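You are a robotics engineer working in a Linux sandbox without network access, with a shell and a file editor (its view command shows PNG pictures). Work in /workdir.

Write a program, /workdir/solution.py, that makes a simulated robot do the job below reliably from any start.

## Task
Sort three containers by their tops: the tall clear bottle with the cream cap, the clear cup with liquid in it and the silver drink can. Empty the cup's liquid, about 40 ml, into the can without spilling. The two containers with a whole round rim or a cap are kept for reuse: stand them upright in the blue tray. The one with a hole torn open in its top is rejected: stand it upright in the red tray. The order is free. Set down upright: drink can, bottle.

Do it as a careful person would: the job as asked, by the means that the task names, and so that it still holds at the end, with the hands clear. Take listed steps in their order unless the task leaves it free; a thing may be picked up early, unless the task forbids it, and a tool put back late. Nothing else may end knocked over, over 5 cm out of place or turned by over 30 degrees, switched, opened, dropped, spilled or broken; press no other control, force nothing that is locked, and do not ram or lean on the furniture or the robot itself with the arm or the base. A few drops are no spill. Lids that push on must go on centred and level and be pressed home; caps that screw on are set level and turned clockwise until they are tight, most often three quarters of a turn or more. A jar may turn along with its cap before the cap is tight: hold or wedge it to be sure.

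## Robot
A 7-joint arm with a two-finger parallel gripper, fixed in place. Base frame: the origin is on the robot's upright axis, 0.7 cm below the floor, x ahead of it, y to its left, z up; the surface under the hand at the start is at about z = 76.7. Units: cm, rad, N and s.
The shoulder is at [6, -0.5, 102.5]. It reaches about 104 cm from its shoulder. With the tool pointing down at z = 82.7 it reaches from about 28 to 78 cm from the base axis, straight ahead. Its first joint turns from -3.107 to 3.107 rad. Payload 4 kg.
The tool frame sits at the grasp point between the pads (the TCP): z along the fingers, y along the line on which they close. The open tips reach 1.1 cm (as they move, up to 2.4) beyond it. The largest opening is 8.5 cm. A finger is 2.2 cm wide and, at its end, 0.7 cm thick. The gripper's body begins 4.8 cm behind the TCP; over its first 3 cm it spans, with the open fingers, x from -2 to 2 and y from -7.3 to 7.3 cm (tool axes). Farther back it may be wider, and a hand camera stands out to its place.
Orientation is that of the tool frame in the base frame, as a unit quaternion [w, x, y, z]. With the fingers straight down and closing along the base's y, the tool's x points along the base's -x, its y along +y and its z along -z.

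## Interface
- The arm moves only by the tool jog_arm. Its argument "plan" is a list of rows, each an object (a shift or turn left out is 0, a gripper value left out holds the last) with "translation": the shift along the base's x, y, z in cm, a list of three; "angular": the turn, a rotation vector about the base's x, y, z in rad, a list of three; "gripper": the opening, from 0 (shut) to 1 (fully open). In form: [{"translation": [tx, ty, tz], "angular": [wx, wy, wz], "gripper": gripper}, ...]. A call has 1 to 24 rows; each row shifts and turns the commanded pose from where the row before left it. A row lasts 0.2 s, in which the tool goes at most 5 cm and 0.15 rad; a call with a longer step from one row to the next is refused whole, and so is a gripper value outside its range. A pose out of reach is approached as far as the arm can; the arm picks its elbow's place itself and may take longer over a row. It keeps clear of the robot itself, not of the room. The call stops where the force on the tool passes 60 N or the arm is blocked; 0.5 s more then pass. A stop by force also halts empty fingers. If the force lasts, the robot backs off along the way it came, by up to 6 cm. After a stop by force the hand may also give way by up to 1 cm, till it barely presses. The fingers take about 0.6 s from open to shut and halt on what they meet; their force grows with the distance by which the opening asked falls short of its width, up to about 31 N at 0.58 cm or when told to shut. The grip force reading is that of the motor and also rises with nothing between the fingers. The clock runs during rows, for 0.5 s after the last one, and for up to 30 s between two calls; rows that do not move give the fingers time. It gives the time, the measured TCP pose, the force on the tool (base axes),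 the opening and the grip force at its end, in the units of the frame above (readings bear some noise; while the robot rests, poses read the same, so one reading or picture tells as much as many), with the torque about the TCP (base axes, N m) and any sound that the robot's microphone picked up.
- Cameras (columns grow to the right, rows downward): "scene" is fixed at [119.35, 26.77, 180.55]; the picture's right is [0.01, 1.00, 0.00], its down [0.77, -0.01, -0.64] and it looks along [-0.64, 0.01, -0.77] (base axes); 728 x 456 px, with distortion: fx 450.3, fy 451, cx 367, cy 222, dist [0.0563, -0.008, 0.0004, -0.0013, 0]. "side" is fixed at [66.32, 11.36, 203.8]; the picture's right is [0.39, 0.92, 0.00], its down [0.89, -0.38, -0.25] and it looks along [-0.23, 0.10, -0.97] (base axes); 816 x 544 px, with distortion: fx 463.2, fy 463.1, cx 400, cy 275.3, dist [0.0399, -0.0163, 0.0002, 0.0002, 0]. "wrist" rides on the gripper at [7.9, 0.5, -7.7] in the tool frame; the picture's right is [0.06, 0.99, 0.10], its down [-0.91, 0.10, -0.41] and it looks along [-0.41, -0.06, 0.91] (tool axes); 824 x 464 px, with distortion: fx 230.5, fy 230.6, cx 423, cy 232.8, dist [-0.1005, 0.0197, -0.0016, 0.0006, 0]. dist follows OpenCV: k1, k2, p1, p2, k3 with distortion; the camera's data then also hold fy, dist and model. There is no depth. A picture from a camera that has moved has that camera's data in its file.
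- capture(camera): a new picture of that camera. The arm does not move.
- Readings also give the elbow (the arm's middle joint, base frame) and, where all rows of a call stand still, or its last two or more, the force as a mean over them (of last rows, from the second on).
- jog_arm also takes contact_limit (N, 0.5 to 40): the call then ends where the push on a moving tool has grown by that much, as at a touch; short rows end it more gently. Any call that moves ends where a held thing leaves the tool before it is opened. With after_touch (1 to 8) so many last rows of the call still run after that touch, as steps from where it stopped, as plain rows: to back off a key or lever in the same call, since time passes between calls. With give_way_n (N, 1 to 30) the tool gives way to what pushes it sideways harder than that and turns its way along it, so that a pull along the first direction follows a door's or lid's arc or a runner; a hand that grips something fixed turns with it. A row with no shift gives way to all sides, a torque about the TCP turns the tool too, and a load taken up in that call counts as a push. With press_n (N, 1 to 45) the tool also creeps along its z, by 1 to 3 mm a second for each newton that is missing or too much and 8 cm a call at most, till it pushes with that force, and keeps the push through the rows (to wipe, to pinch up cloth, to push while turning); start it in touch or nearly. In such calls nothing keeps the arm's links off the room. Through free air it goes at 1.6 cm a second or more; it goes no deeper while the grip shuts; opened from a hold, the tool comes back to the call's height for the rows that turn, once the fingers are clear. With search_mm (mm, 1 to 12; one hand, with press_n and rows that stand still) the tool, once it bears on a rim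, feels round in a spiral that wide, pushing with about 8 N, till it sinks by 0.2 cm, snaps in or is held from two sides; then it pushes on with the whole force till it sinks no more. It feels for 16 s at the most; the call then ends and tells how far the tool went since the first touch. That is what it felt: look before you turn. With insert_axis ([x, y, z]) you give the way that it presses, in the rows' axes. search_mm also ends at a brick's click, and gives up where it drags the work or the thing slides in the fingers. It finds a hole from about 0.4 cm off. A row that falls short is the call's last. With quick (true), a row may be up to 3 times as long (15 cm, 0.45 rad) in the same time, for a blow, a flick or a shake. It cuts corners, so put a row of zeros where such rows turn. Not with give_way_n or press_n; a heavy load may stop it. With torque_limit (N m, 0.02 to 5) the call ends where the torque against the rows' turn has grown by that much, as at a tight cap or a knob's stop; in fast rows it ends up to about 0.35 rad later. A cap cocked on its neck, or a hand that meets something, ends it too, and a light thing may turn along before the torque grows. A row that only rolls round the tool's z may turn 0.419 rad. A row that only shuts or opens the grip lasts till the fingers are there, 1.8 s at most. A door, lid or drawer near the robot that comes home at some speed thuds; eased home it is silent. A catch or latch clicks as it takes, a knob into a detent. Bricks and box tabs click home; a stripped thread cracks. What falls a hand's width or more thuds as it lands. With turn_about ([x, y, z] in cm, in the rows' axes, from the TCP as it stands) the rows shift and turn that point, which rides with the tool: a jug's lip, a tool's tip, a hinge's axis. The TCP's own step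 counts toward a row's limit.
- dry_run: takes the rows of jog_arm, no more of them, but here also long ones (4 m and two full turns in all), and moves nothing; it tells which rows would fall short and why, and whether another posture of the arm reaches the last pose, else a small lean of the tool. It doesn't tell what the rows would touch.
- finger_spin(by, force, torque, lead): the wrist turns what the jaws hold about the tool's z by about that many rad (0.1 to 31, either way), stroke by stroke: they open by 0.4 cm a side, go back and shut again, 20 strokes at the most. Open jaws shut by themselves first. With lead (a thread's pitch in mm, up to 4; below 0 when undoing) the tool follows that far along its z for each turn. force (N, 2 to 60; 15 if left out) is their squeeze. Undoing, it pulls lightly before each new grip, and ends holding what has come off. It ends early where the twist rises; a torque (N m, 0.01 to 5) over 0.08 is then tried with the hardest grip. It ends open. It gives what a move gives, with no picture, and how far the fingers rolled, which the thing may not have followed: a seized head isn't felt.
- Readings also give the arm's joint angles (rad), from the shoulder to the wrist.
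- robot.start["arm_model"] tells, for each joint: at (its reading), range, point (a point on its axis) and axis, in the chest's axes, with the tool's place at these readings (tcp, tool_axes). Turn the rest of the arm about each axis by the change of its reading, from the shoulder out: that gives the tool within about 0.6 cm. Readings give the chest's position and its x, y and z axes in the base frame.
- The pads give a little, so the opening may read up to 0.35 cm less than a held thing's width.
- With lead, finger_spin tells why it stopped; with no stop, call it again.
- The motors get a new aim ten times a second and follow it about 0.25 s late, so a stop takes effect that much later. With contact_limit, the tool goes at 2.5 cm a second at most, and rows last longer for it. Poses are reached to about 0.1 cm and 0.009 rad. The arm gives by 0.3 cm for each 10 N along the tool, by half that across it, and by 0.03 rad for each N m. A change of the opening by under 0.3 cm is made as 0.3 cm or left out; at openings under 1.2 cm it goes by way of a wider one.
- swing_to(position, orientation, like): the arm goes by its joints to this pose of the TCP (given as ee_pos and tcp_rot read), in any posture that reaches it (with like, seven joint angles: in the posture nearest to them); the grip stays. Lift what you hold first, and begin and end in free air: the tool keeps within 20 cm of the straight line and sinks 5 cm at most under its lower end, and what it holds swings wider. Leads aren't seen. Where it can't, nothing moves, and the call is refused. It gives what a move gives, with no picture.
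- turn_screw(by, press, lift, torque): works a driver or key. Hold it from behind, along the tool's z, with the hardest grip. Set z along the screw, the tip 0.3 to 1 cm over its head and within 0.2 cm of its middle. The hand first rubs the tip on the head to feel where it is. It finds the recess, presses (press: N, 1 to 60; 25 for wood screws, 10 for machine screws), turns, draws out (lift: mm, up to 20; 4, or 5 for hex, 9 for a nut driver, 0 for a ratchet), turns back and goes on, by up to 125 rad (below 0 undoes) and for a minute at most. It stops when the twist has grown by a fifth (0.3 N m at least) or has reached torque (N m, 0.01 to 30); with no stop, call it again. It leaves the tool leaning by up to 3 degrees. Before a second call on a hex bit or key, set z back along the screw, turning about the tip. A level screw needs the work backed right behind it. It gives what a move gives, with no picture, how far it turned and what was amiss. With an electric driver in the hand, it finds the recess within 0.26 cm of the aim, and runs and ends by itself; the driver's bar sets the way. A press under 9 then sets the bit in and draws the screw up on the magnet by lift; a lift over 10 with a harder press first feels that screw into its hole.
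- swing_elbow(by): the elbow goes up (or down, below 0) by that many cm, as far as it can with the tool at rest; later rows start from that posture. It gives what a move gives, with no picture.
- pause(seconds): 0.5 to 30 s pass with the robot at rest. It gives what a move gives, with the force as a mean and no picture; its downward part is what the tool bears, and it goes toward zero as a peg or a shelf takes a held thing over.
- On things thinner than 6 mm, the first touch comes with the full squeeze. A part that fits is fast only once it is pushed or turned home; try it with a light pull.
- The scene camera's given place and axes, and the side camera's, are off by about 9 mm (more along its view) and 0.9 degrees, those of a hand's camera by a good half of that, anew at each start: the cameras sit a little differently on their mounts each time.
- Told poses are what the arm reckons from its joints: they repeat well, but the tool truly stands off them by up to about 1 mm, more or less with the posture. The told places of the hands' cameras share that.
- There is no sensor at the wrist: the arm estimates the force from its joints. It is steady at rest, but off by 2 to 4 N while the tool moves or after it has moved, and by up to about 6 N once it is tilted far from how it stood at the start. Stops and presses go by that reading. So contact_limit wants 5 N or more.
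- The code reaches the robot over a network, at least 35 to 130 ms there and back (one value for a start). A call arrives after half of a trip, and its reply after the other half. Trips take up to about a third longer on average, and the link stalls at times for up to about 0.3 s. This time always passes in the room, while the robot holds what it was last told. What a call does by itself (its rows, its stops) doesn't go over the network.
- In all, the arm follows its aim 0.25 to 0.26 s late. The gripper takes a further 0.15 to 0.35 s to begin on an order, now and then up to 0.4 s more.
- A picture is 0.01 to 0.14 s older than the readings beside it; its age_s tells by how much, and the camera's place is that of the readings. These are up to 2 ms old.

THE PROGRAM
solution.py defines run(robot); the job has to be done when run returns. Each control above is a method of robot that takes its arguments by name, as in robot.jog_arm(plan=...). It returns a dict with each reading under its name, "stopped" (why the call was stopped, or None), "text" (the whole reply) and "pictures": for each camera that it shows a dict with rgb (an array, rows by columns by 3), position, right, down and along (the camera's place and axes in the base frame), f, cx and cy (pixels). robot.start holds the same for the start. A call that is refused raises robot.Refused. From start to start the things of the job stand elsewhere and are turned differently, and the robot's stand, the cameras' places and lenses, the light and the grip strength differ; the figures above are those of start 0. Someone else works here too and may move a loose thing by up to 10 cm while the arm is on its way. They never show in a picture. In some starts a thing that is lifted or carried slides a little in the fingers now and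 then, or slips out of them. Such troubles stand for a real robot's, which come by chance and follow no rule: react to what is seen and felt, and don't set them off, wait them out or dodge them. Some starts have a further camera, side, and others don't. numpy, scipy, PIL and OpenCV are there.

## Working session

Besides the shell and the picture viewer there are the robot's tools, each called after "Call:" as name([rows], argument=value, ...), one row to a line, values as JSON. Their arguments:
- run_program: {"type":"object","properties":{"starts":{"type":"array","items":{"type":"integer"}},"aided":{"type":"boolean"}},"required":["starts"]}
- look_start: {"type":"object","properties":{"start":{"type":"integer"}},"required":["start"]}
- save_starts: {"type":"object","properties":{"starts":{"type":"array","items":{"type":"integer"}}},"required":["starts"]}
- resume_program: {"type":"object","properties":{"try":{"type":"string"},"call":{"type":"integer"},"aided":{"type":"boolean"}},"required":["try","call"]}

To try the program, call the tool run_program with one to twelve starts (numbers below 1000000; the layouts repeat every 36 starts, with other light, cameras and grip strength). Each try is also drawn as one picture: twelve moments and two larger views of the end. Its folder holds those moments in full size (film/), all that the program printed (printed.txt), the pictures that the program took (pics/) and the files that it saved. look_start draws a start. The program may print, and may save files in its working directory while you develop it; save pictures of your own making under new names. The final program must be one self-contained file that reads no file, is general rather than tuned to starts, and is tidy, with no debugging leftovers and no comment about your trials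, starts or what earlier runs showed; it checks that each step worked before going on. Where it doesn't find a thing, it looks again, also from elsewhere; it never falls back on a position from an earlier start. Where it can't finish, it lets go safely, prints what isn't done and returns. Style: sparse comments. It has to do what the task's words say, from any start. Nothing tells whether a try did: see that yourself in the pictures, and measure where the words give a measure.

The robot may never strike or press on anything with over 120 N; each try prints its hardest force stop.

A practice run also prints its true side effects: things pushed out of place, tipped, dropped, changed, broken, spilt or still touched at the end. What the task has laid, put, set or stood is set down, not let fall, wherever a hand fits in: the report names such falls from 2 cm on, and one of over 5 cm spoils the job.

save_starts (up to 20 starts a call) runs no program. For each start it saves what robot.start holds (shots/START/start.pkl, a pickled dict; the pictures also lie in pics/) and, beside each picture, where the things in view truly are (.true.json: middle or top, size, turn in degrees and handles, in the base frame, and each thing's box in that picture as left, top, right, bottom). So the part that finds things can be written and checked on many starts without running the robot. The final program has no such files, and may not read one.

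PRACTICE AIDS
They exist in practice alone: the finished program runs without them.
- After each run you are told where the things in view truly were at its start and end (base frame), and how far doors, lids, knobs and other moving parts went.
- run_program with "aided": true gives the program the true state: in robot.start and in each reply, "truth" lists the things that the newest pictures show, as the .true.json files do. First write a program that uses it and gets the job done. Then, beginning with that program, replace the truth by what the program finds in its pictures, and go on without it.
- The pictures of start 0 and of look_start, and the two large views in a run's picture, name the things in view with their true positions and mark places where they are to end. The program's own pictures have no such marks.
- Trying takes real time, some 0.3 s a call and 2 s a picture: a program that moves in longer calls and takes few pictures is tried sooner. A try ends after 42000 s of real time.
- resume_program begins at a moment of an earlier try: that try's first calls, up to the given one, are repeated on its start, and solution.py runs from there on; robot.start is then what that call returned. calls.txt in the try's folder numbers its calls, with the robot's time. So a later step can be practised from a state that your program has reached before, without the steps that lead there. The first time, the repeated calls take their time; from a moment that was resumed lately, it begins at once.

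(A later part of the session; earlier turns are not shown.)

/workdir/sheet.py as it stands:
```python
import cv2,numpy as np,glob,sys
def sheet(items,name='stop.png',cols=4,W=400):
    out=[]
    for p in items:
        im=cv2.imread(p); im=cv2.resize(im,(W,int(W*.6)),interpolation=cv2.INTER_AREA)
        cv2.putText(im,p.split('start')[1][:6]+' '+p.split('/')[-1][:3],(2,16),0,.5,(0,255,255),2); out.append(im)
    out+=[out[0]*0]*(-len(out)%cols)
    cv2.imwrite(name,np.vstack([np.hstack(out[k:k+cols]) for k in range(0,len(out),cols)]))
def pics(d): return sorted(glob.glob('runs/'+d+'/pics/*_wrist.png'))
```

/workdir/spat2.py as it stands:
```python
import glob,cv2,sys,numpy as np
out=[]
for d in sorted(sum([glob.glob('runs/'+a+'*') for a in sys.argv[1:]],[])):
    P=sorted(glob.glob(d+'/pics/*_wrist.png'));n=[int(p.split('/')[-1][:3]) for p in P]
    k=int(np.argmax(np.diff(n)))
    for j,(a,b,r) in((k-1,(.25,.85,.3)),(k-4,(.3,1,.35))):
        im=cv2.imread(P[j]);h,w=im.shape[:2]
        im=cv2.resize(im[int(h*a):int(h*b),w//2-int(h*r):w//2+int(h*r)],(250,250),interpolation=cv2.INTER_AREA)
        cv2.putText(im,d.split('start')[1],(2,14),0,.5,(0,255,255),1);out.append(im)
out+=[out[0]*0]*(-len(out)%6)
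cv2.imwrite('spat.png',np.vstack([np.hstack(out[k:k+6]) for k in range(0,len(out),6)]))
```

```bash
cd /workdir && ls runs/086_start375175/pics | grep wrist.png | cut -c1-3 | tail -22 | tr '\n' ' '; python3 spat2.py 086
```

```text
149 153 298 301 306 309 452 455 459 462 617 625 631 634 644 652 657 660 664 667 671 674 
```

View /workdir/spat.png

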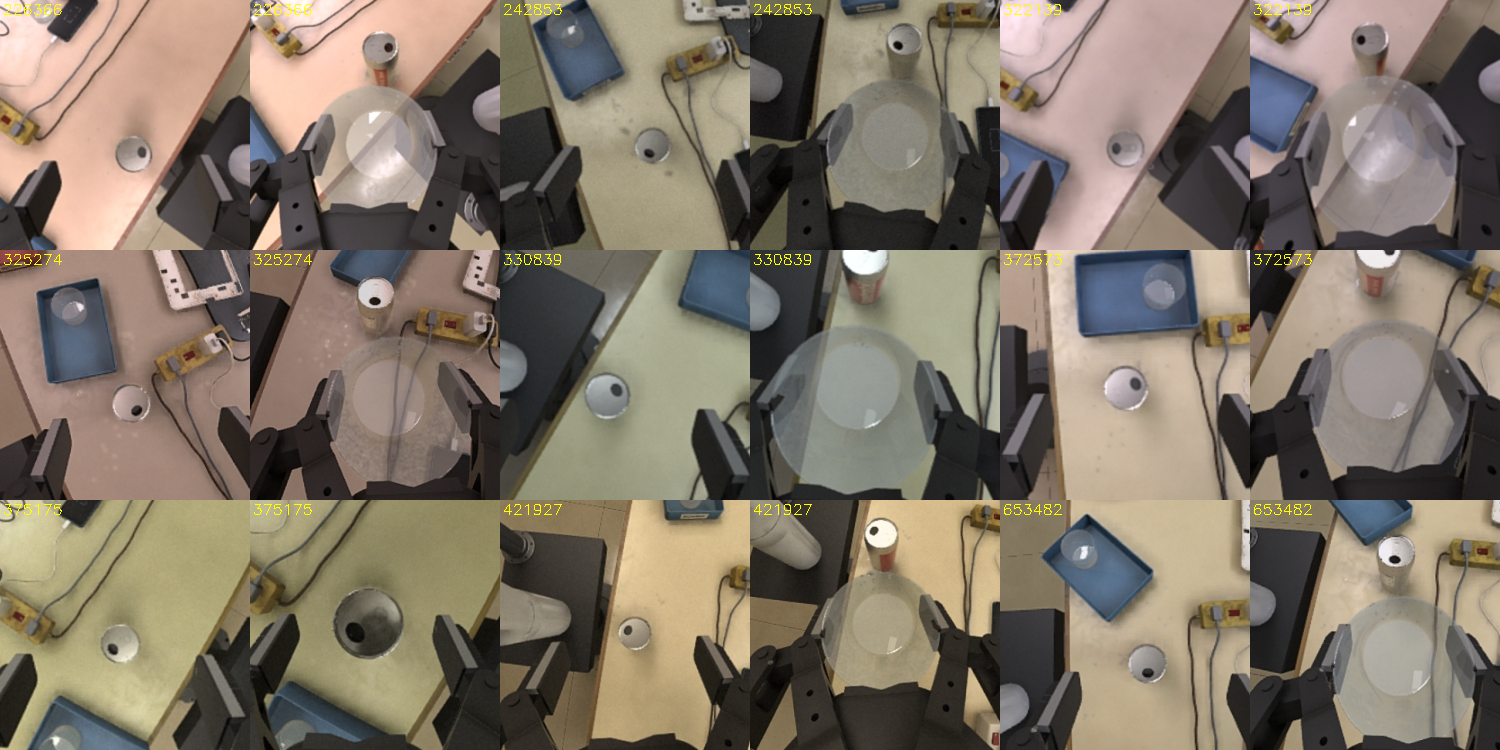

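Call:
run_program(starts=[843988,961961,459936,558386,150762,130020,569433,739469,312008])

```text
start 843988: the program ran to its end; ended at 588 s after 327 calls; force stops 0; side effects: spilled 34 ml or g; something was spilt; picture: runs/087_start843988/film.png
truly, at the start (base frame, cm): alcohol dipping cup middle [40.0, -6.8, 79.2], turned -45.0 degrees; empty drink can middle [32.6, 13.2, 83.4], turned -148.0 degrees; blue sorting tray middle [46.7, 29.8, 78.1], turned 95.0 degrees; red sorting tray middle [37.4, 56.7, 78.1], turned -125.0 degrees; alcohol bottle middle [85.7, 18.6, 85.7], turned -155.0 degrees; grey heating plate plug middle [54.3, 18.1, 79.3], turned 1.0 degrees; grey USB plug middle [62.1, 18.1, 83.4], turned 1.0 degrees; power strip switch middle [58.4, 18.1, 79.0], turned to -11.0 degrees (shut -11.0, open 11.0); white phone charger middle [62.1, 18.1, 80.4], turned 1.0 degrees; white charging lead middle [61.0, 9.3, 80.3]; yellow power strip middle [59.9, 18.1, 77.5], turned 1.0 degrees; black iron plug middle [65.7, 18.2, 79.3], turned 1.0 degrees; grey heating plate cord middle [55.0, -8.3, 76.9]
truly, at the end (base frame, cm): alcohol dipping cup middle [42.3, 29.0, 79.6], turned 28.0 degrees; empty drink can middle [37.5, 56.2, 83.8], turned -77.0 degrees; blue sorting tray middle [46.7, 29.8, 78.1], turned 95.0 degrees; red sorting tray middle [37.4, 56.7, 78.1], turned -125.0 degrees; alcohol bottle middle [51.4, 30.1, 84.9], turned -135.0 degrees; bottle cap middle [51.4, 30.1, 93.2], turned -135.0 degrees; grey heating plate plug middle [54.3, 18.1, 79.3], turned 1.0 degrees; grey USB plug middle [62.1, 18.1, 83.4], turned 1.0 degrees; power strip switch middle [58.4, 18.1, 79.0], turned to -11.0 degrees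 (shut -11.0, open 11.0); white phone charger middle [62.1, 18.1, 80.4], turned 1.0 degrees; yellow power strip middle [59.9, 18.1, 77.5], turned 1.0 degrees; white tablet frame middle [70.3, 35.7, 77.6], turned -90.0 degrees; beige rag middle [59.6, 58.6, 76.2], its own corners [[52.9, 64.9, 76.2], [51.6, 55.2, 76.2], [66.2, 52.5, 76.2], [67.6, 62.2, 76.3]], 100% lying open; black iron plug middle [65.7, 18.2, 79.3], turned 1.0 degrees; white charging lead middle [61.0, 9.3, 80.3]; silver side key middle [74.8, 47.9, 77.7], turned -90.0 degrees
truly, parts that move: power strip switch turns from -11 (shut) to 11 (open) degrees: -11 at the start, -11 to -11 on the way, -11 at the end; heating plate switch turns from -11 (shut) to 11 (open) degrees: -11 at the start, -11 to -11 on the way, -11 at the end; pliers handle turns from 0 (shut) to 32 (open) degrees: -0 at the start, -0 to -0 on the way, -0 at the end; tweezer leaf turns from 0 (shut) to 4 (open) degrees: -0 at the start, -0 to -0 on the way, -0 at the end; soldering iron switch turns from -11 (shut) to 11 (open) degrees: -11 at the start, -11 to -11 on the way, -11 at the end; parts scale tare button slides from 0 (shut) to 2 (open) mm: -0 at the start, -0 to -0 on the way, -0 at the end

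start 961961: the program ran to its end; ended at 620 s after 342 calls; force stops 0; side effects: none; picture: runs/087_start961961/film.png
truly, at the start (base frame, cm): alcohol dipping cup middle [40.1, -5.9, 79.2], turned -31.0 degrees; empty drink can middle [34.2, 9.7, 83.5], turned 53.0 degrees; blue sorting tray middle [44.4, 30.5, 78.2], turned 103.0 degrees; red sorting tray middle [29.4, 60.5, 78.2], turned -52.0 degrees; alcohol bottle middle [85.6, 18.5, 85.8], turned -152.0 degrees; grey heating plate plug middle [54.3, 16.1, 79.3], turned 4.0 degrees; grey USB plug middle [62.1, 16.7, 83.5], turned 4.0 degrees; power strip switch middle [58.4, 16.4, 79.1], turned to -11.0 degrees (shut -11.0, open 11.0); white phone charger middle [62.1, 16.7, 80.4], turned 4.0 degrees; yellow power strip middle [59.9, 16.5, 77.6], turned 4.0 degrees; white charging lead middle [61.6, 7.8, 80.3]; black iron plug middle [65.7, 16.9, 79.3], turned 4.0 degrees
truly, at the end (base frame, cm): alcohol dipping cup middle [49.0, 31.5, 79.6], turned 60.0 degrees; empty drink can middle [29.7, 60.3, 83.9], turned 123.0 degrees; blue sorting tray middle [44.4, 30.5, 78.2], turned 103.0 degrees; red sorting tray middle [29.4, 60.5, 78.2], turned -52.0 degrees; alcohol bottle middle [39.9, 29.4, 85.0], turned -155.0 degrees; bottle cap middle [39.9, 29.4, 93.2], turned -155.0 degrees; beige rag middle [57.3, 56.9, 76.2], its own corners [[50.2, 62.8, 76.3], [49.4, 53.0, 76.3], [64.2, 51.2, 76.2], [64.9, 61.0, 76.3]], 100% lying open; grey heating plate plug middle [54.3, 16.1, 79.3], turned 4.0 degrees; grey USB plug middle [62.1, 16.7, 83.5], turned 4.0 degrees; white tablet frame middle [71.8, 35.9, 77.7], turned -93.0 degrees; power strip switch middle [58.4, 16.4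, 79.1], turned to -11.0 degrees (shut -11.0, open 11.0); white phone charger middle [62.1, 16.7, 80.4], turned 4.0 degrees; yellow power strip middle [59.9, 16.5, 77.6], turned 4.0 degrees; black iron plug middle [65.7, 16.9, 79.3], turned 4.0 degrees; tweezer leaf middle [71.7, 54.0, 78.0], turned to -0.0 degrees (shut 0.0, open 4.0); curved tweezers middle [71.9, 54.1, 77.5], turned -62.0 degrees
truly, parts that move: power strip switch turns from -11 (shut) to 11 (open) degrees: -11 at the start, -11 to -11 on the way, -11 at the end; heating plate switch turns from -11 (shut) to 11 (open) degrees: -11 at the start, -11 to -11 on the way, -11 at the end; pliers handle turns from 0 (shut) to 32 (open) degrees: 0.1 at the start, 0.1 to 0.1 on the way, 0.1 at the end; tweezer leaf turns from 0 (shut) to 4 (open) degrees: -0 at the start, -0 to -0 on the way, -0 at the end; soldering iron switch turns from -11 (shut) to 11 (open) degrees: -11 at the start, -11 to -11 on the way, -11 at the end

start 459936: the program ran to its end; ended at 574 s after 325 calls; force stops 0; side effects: none; picture: runs/087_start459936/film.png
truly, at the start (base frame, cm): alcohol dipping cup middle [38.8, -4.4, 79.7], turned -114.0 degrees; empty drink can middle [30.3, 12.0, 84.0], turned 58.0 degrees; blue sorting tray middle [39.7, 37.8, 78.7], turned -9.0 degrees; red sorting tray middle [30.7, 69.4, 78.7], turned 176.0 degrees; alcohol bottle middle [86.7, 24.2, 86.3], turned -157.0 degrees
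truly, at the end (base frame, cm): alcohol dipping cup middle [38.9, 33.3, 80.1], turned -79.0 degrees; empty drink can middle [30.7, 69.4, 84.4], turned 62.0 degrees; blue sorting tray middle [39.7, 37.8, 78.7], turned -9.0 degrees; red sorting tray middle [30.7, 69.4, 78.7], turned 176.0 degrees; alcohol bottle middle [40.4, 42.4, 85.5], turned -113.0 degrees; bottle cap middle [40.4, 42.4, 93.7], turned -113.0 degrees; grey heating plate plug middle [55.2, 24.6, 79.8], turned -1.0 degrees; power strip switch middle [59.3, 24.5, 79.6], turned to -11.0 degrees (shut -11.0, open 11.0); grey USB plug middle [63.0, 24.5, 84.0], turned -1.0 degrees; white phone charger middle [63.0, 24.5, 80.9], turned -1.0 degrees; yellow power strip middle [60.8, 24.5, 78.1], turned -1.0 degrees; white charging lead middle [62.5, 15.6, 81.0]; black iron plug middle [66.6, 24.4, 79.8], turned -1.0 degrees; grey heating plate cord middle [55.2, -1.8, 77.4]
truly, parts that move: heating plate switch turns from -11 (shut) to 11 (open) degrees: -11 at the start, -11 to -11 on the way, -11 at the end; soldering iron switch turns from -11 (shut) to 11 (open) degrees: -11 at the start, -11 to -11 on the way, -11 at the end; power strip switch turns from -11 (shut) to 11 (open) degrees: -11 at the start, -11 to -11 on the way, -11 at the end; parts scale tare button slides from 0 (shut) to 2 (open) mm: -0 at the start, -0 to -0 on the way, -0 at the end; pliers handle turns from 0 (shut) to 32 (open) degrees: -0 at the start, -0 to -0 on the way, -0 at the end

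start 558386: the program ran to its end; ended at 615 s after 347 calls; force stops 0; side effects: none; picture: runs/087_start558386/film.png
truly, at the start (base frame, cm): alcohol dipping cup middle [44.9, 10.4, 78.8], turned 6.0 degrees; empty drink can middle [28.8, 16.0, 83.0], turned -4.0 degrees; blue sorting tray middle [47.9, 34.8, 77.7], turned -92.0 degrees; red sorting tray middle [36.8, 63.1, 77.7], turned -119.0 degrees; alcohol bottle middle [87.7, 20.7, 85.3], turned -156.0 degrees
truly, at the end (base frame, cm): alcohol dipping cup middle [43.4, 35.0, 79.2], turned 53.0 degrees; empty drink can middle [36.9, 62.9, 83.4], turned 61.0 degrees; blue sorting tray middle [47.9, 34.8, 77.7], turned -92.0 degrees; red sorting tray middle [36.8, 63.1, 77.7], turned -119.0 degrees; alcohol bottle middle [52.4, 34.6, 84.5], turned -143.0 degrees; bottle cap middle [52.4, 34.6, 92.8], turned -143.0 degrees; grey heating plate plug middle [56.3, 20.2, 78.9], turned 0.0 degrees; beige rag middle [61.8, 60.8, 75.8], its own corners [[55.1, 67.1, 75.8], [53.7, 57.4, 75.8], [68.3, 54.6, 75.8], [69.7, 64.4, 75.9]], 100% lying open; grey USB plug middle [64.1, 20.3, 83.0], turned 0.0 degrees; power strip switch middle [60.4, 20.2, 78.6], turned to -11.0 degrees (shut -11.0, open 11.0); white phone charger middle [64.1, 20.3, 80.0], turned 0.0 degrees; yellow power strip middle [61.9, 20.3, 77.1], turned 0.0 degrees; white tablet frame middle [75.0, 38.9, 77.2], turned -97.0 degrees; black iron plug middle [67.7, 20.3, 78.9], turned 0.0 degrees; black glass surround middle [60.0, 73.5, 77.1], turned -122.0 degrees
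truly, parts that move: heating plate switch turns from -11 (shut) to 11 (open) degrees: -11 at the start, -11 to -11 on the way, -11 at the end; power strip switch turns from -11 (shut) to 11 (open) degrees: -11 at the start, -11 to -11 on the way, -11 at the end; pliers handle turns from 0 (shut) to 32 (open) degrees: -0 at the start, -0 to -0 on the way, -0 at the end; tweezer leaf turns from 0 (shut) to 4 (open) degrees: -0 at the start, -0 to -0 on the way, -0 at the end; soldering iron switch turns from -11 (shut) to 11 (open) degrees: -11 at the start, -11 to -11 on the way, -11 at the end; parts scale tare button slides from 0 (shut) to 2 (open) mm: -0 at the start, -0 to -0 on the way, -0 at the end

start 150762: the program ran to its end; ended at 570 s after 326 calls; force stops 0; side effects: none; picture: runs/087_start150762/film.png
truly, at the start (base frame, cm): alcohol dipping cup middle [36.3, 5.6, 78.1], turned 69.0 degrees; empty drink can middle [33.5, 13.0, 82.3], turned -140.0 degrees; blue sorting tray middle [38.0, 50.3, 77.0], turned -123.0 degrees; red sorting tray middle [31.6, 76.4, 77.0], turned -94.0 degrees; alcohol bottle middle [87.7, 27.8, 84.6], turned -152.0 degrees; grey heating plate plug middle [56.3, 25.3, 78.2], turned 4.0 degrees
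truly, at the end (base frame, cm): alcohol dipping cup middle [41.7, 47.7, 78.5], turned 82.0 degrees; empty drink can middle [31.4, 76.2, 82.7], turned -155.0 degrees; blue sorting tray middle [38.0, 50.4, 77.0], turned -123.0 degrees; red sorting tray middle [31.6, 76.4, 77.0], turned -94.0 degrees; alcohol bottle middle [34.2, 52.6, 83.8], turned -99.0 degrees; bottle cap middle [34.2, 52.6, 92.1], turned -99.0 degrees; grey heating plate plug middle [56.3, 25.3, 78.2], turned 4.0 degrees; grey USB plug middle [64.1, 25.8, 82.3], turned 4.0 degrees; power strip switch middle [60.4, 25.6, 77.9], turned to -11.0 degrees (shut -11.0, open 11.0); white phone charger middle [64.1, 25.8, 79.3], turned 4.0 degrees; yellow power strip middle [61.9, 25.7, 76.4], turned 4.0 degrees; black iron plug middle [67.7, 26.1, 78.2], turned 4.0 degrees; white charging lead middle [63.0, 16.8, 79.1]; beige rag middle [59.1, 66.1, 75.1], its own corners [[52.1, 72.0, 75.1], [51.3, 62.2, 75.1], [66.1, 60.4, 75.1], [66.8, 70.2, 75.2]], 100% lying open
truly, parts that move: heating plate switch turns from -11 (shut) to 11 (open) degrees: -11 at the start, -11 to -11 on the way, -11 at the end; power strip switch turns from -11 (shut) to 11 (open) degrees: -11 at the start, -11 to -11 on the way, -11 at the end; soldering iron switch turns from -11 (shut) to 11 (open) degrees: -11 at the start, -11 to -11 on the way, -11 at the end; parts scale tare button slides from 0 (shut) to 2 (open) mm: -0 at the start, -0 to -0 on the way, -0 at the end; tweezer leaf turns from 0 (shut) to 4 (open) degrees: -0 at the start, -0 to -0 on the way, -0 at the end; pliers handle turns from 0 (shut) to 32 (open) degrees: 0 at the start, 0 to 0 on the way, 0 at the end

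start 130020: the program ran to its end; ended at 578 s after 329 calls; force stops 0; side effects: none; picture: runs/087_start130020/film.png
truly, at the start (base frame, cm): alcohol dipping cup middle [2.4, -24.3, 78.5], turned 149.0 degrees; empty drink can middle [8.1, -35.5, 82.8], turned -20.0 degrees; blue sorting tray middle [32.7, -30.6, 77.5], turned -17.0 degrees; red sorting tray middle [56.7, -38.5, 77.5], turned 130.0 degrees; alcohol bottle middle [15.2, -83.8, 85.1], turned 111.0 degrees; grey heating plate plug middle [16.7, -52.4, 78.6], turned -93.0 degrees; grey USB plug middle [16.3, -60.2, 82.8], turned -93.0 degrees
truly, at the end (base frame, cm): alcohol dipping cup middle [31.3, -34.9, 78.9], turned 174.0 degrees; empty drink can middle [56.9, -38.5, 83.2], turned 15.0 degrees; blue sorting tray middle [32.7, -30.6, 77.5], turned -17.0 degrees; red sorting tray middle [56.7, -38.5, 77.5], turned 130.0 degrees; alcohol bottle middle [33.8, -26.1, 84.3], turned -168.0 degrees; bottle cap middle [33.8, -26.1, 92.5], turned -168.0 degrees; grey heating plate plug middle [16.7, -52.4, 78.6], turned -93.0 degrees; power strip switch middle [16.5, -56.5, 78.4], turned to -11.0 degrees (shut -11.0, open 11.0); grey USB plug middle [16.3, -60.2, 82.8], turned -93.0 degrees; white phone charger middle [16.3, -60.2, 79.7], turned -93.0 degrees; yellow power strip middle [16.4, -58.0, 76.9], turned -93.0 degrees; white charging lead middle [7.6, -58.6, 79.6]; black iron plug middle [16.1, -63.8, 78.6], turned -93.0 degrees
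truly, parts that move: power strip switch turns from -11 (shut) to 11 (open) degrees: -11 at the start, -11 to -11 on the way, -11 at the end; pliers handle turns from 0 (shut) to 32 (open) degrees: -0 at the start, -0 to -0 on the way, -0 at the end; tweezer leaf turns from 0 (shut) to 4 (open) degrees: -0 at the start, -0 to -0 on the way, -0 at the end

start 569433: the program ran to its end; ended at 602 s after 330 calls; force stops 0; side effects: none; picture: runs/087_start569433/film.png
truly, at the start (base frame, cm): alcohol dipping cup middle [29.9, -12.3, 78.4], turned 137.0 degrees; empty drink can middle [43.8, -6.0, 82.7], turned -157.0 degrees; blue sorting tray middle [49.0, 21.3, 77.4], turned -30.0 degrees; red sorting tray middle [41.3, 49.3, 77.4], turned -168.0 degrees; alcohol bottle middle [85.7, -1.5, 85.0], turned -163.0 degrees
truly, at the end (base frame, cm): alcohol dipping cup middle [46.8, 17.4, 78.8], turned 168.0 degrees; empty drink can middle [41.2, 49.5, 83.1], turned -113.0 degrees; blue sorting tray middle [49.0, 21.3, 77.4], turned -30.0 degrees; red sorting tray middle [41.3, 49.3, 77.4], turned -168.0 degrees; alcohol bottle middle [51.4, 25.3, 84.2], turned -142.0 degrees; bottle cap middle [51.4, 25.3, 92.4], turned -142.0 degrees; grey heating plate plug middle [54.5, 1.9, 78.5], turned -7.0 degrees; grey USB plug middle [62.2, 1.0, 82.7], turned -7.0 degrees; power strip switch middle [58.6, 1.4, 78.3], turned to -11.0 degrees (shut -11.0, open 11.0); white phone charger middle [62.2, 1.0, 79.6], turned -7.0 degrees; yellow power strip middle [60.1, 1.3, 76.8], turned -7.0 degrees; white charging lead middle [59.5, -7.7, 79.4]; black iron plug middle [65.8, 0.6, 78.5], turned -7.0 degrees; white tablet frame middle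 [75.4, 18.1, 76.9], turned -104.0 degrees; cream side rail middle [74.5, 2.5, 76.7], turned -111.0 degrees
truly, parts that move: power strip switch turns from -11 (shut) to 11 (open) degrees: -11 at the start, -11 to -11 on the way, -11 at the end; heating plate switch turns from -11 (shut) to 11 (open) degrees: -11 at the start, -11 to -11 on the way, -11 at the end; pliers handle turns from 0 (shut) to 32 (open) degrees: -0 at the start, -0 to -0 on the way, -0 at the end; tweezer leaf turns from 0 (shut) to 4 (open) degrees: -0 at the start, -0 to -0 on the way, -0 at the end; soldering iron switch turns from -11 (shut) to 11 (open) degrees: -11 at the start, -11 to -11 on the way, -11 at the end

start 739469: the program ran to its end; ended at 583 s after 327 calls; force stops 0; side effects: none; picture: runs/087_start739469/film.png
truly, at the start (base frame, cm): alcohol dipping cup middle [46.0, -4.9, 79.3], turned 119.0 degrees; empty drink can middle [30.4, 4.7, 83.5], turned -161.0 degrees; blue sorting tray middle [38.7, 39.0, 78.2], turned 89.0 degrees; red sorting tray middle [31.6, 60.7, 78.2], turned -162.0 degrees; alcohol bottle middle [87.4, 23.2, 85.8], turned -154.0 degrees
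truly, at the end (base frame, cm): alcohol dipping cup middle [43.2, 39.1, 79.7], turned -160.0 degrees; empty drink can middle [31.7, 60.9, 83.9], turned -62.0 degrees; blue sorting tray middle [38.7, 39.0, 78.2], turned 89.0 degrees; red sorting tray middle [31.6, 60.7, 78.2], turned -162.0 degrees; alcohol bottle middle [34.1, 39.1, 85.0], turned -106.0 degrees; bottle cap middle [34.1, 39.1, 93.3], turned -106.0 degrees; grey heating plate plug middle [56.0, 21.8, 79.4], turned 2.0 degrees; grey USB plug middle [63.8, 22.1, 83.5], turned 2.0 degrees; power strip switch middle [60.1, 21.9, 79.1], turned to -11.0 degrees (shut -11.0, open 11.0); white phone charger middle [63.8, 22.1, 80.5], turned 2.0 degrees; yellow power strip middle [61.6, 22.0, 77.6], turned 2.0 degrees; white charging lead middle [63.0, 13.3, 80.4]; black iron plug middle [67.4, 22.2, 79.4], turned 2.0 degrees
truly, parts that move: heating plate switch turns from -11 (shut) to 11 (open) degrees: -11 at the start, -11 to -11 on the way, -11 at the end; power strip switch turns from -11 (shut) to 11 (open) degrees: -11 at the start, -11 to -11 on the way, -11 at the end; tweezer leaf turns from 0 (shut) to 4 (open) degrees: -0 at the start, -0 to -0 on the way, -0 at the end; pliers handle turns from 0 (shut) to 32 (open) degrees: -0 at the start, -0 to -0 on the way, -0 at the end; soldering iron switch turns from -11 (shut) to 11 (open) degrees: -11 at the start, -11 to -11 on the way, -11 at the end; parts scale tare button slides from 0 (shut) to 2 (open) mm: -0 at the start, -0 to -0 on the way, -0 at the end

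start 312008: the program ran to its end; ended at 576 s after 323 calls; force stops 0; side effects: none; picture: runs/087_start312008/film.png
truly, at the start (base frame, cm): alcohol dipping cup middle [16.6, -31.0, 78.9], turned -111.0 degrees; empty drink can middle [35.7, -28.0, 83.2], turned 15.0 degrees; blue sorting tray middle [54.2, -20.3, 77.9], turned -130.0 degrees; red sorting tray middle [68.1, 5.7, 77.9], turned 170.0 degrees; alcohol bottle middle [68.3, -59.8, 85.5], turned 154.0 degrees
truly, at the end (base frame, cm): alcohol dipping cup middle [50.7, -17.4, 79.3], turned -112.0 degrees; empty drink can middle [68.1, 5.7, 83.6], turned 57.0 degrees; blue sorting tray middle [54.2, -20.3, 77.9], turned -130.0 degrees; red sorting tray middle [68.1, 5.7, 77.9], turned 170.0 degrees; alcohol bottle middle [57.6, -23.2, 84.7], turned 174.0 degrees; bottle cap middle [57.6, -23.2, 92.9], turned 174.0 degrees; grey heating plate plug middle [47.8, -36.0, 79.0], turned -50.0 degrees; grey USB plug middle [52.9, -41.9, 83.1], turned -50.0 degrees; power strip switch middle [50.5, -39.1, 78.8], turned to -11.0 degrees (shut -11.0, open 11.0); white phone charger middle [52.9, -41.9, 80.1], turned -50.0 degrees; yellow power strip middle [51.5, -40.2, 77.3], turned -50.0 degrees; white charging lead middle [45.5, -46.8, 80.0]; black iron plug middle [55.2, -44.7, 79.0], turned -50.0 degrees
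truly, parts that move: heating plate switch turns from -11 (shut) to 11 (open) degrees: -11 at the start, -11 to -11 on the way, -11 at the end; power strip switch turns from -11 (shut) to 11 (open) degrees: -11 at the start, -11 to -11 on the way, -11 at the end; pliers handle turns from 0 (shut) to 32 (open) degrees: -0 at the start, -0 to -0 on the way, -0 at the end; tweezer leaf turns from 0 (shut) to 4 (open) degrees: -0 at the start, -0 to -0 on the way, -0 at the end; soldering iron switch turns from -11 (shut) to 11 (open) degrees: -11 at the start, -11 to -11 on the way, -11 at the end
```

```bash
cd /workdir && python3 - <<'E'
from sheet import *
a=pics('087_start843988')
k=int(np.argmax(np.diff([int(p.split('/')[-1][:3]) for p in a])))
print([p.split('/')[-1][:3] for p in a][14:])
sheet(a[k-7:k+2],cols=3,W=520)
E
awk 'NR>=80 && NR<=112 {printf "%s:%s:%s ", $1,$2,substr($4,1,3)} END{print ""}' runs/087_start843988/calls.txt
```

```text
['066', '071', '077', '081', '087', '091', '096', '099', '106', '110', '120', '123', '132', '136', '146', '150', '153', '310', '318', '323', '326', '335', '344', '348', '351', '356', '359', '363', '366']
80:211.6:swi 81:215.1:swi 82:215.2:dry 83:216.2:pau 84:216.3:cap 85:223.5:jog 86:224.6:pau 87:224.7:cap 88:228.0:jog 89:229.6:jog 90:231.2:jog 91:232.9:jog 92:237.0:jog 93:239.8:swi 94:239.9:dry 95:241.0:pau 96:241.0:cap 97:245.3:jog 98:246.4:pau 99:246.4:cap 100:246.9:dry 101:248.4:jog 102:252.4:jog 103:255.0:pau 104:258.8:jog 105:261.2:jog 106:262.2:pau 107:262.3:cap 108:264.2:swi 109:264.2:dry 110:265.3:pau 111:265.4:cap 112:269.0:jog 
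```

View /workdir/stop.png

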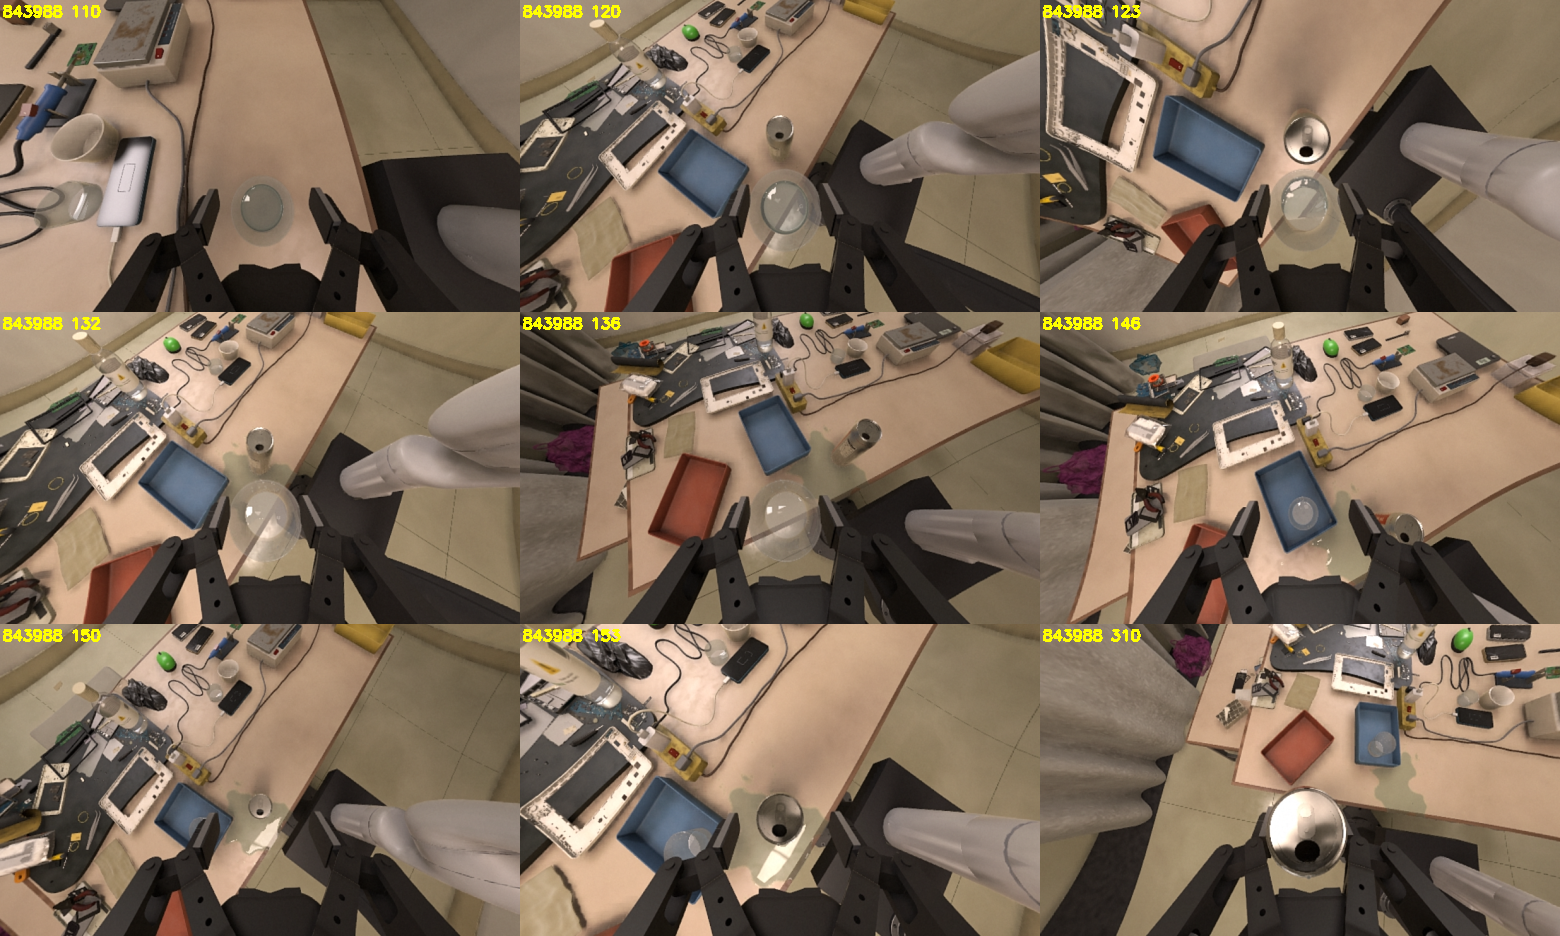

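```bash
cd /workdir && ls && cat mk.sh && wc -l src/* && sh mk.sh && ls runs | tail -12
```

```text
__pycache__
ab.png
ab.py
base.py
chain.py
chk10.png
clr.py
cmp.py
crop.py
cs.py
dryv.py
ds.py
fal.py
final_v36.py
final_v45.py
final_v58.py
final_v74.py
final_v81.py
final_v84.py
final_v85.py
fl.py
flips.py
g0.py
g1.py
hd.npy
hd.py
k0.py
lg.sh
lib.py
lib_old.py
lst.py
ly0.py
ly1.py
ly2.py
ly3.py
ly4.py
ly5.py
ly6.py
ly7.py
ly8.py
mast.py
memtest.py
mk.sh
mont.py
mv.py
o3
params.json
patch.png
pics
pl.py
plantest.py
pourx.py
pt2.py
rk.py
runs
sheet.py
shots
solution.py
spat.png
spat.py
spat2.py
src
src_bak20
src_bak34
src_bak35
src_bak36
src_bak45
src_bak58
src_bak74
src_bak81
src_bak84
src_bak85
src_body
st.py
start0
stop.png
sub.py
t1.py
t2.py
t3.py
t4.py
tmp.py
tmp_a.png
tmp_b.png
trayev.py
trayfit.py
tv.png
tv.py
tv2.py
v
v_can2.png
vis0.py
cat src/p0_head.py src/p1_kin.py src/p2_vis.py src/p2b_find.py src/p3_job.py > lib.py
if [ "$1" = final ]; then cp lib.py solution.py; else cat lib.py src/dev.py > solution.py; fi
  171 src/aided_job.py
   71 src/dev.py
   12 src/exp10.py
   17 src/exp11.py
   14 src/exp12.py
   14 src/exp13.py
   17 src/exp3.py
   12 src/exp4.py
   23 src/exp5.py
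    5 src/exp6.py
   20 src/exp7.py
   31 src/exp8.py
   19 src/exp9.py
   42 src/exp_can.py
   39 src/exp_can2.py
   21 src/exp_head.py
  106 src/p0_head.py
  220 src/p1_kin.py
  140 src/p2_vis.py
  218 src/p2b_find.py
  597 src/p3_job.py
 1809 total
086_start375175
086_start421927
086_start653482
087_start130020
087_start150762
087_start312008
087_start459936
087_start558386
087_start569433
087_start739469
087_start843988
087_start961961
```

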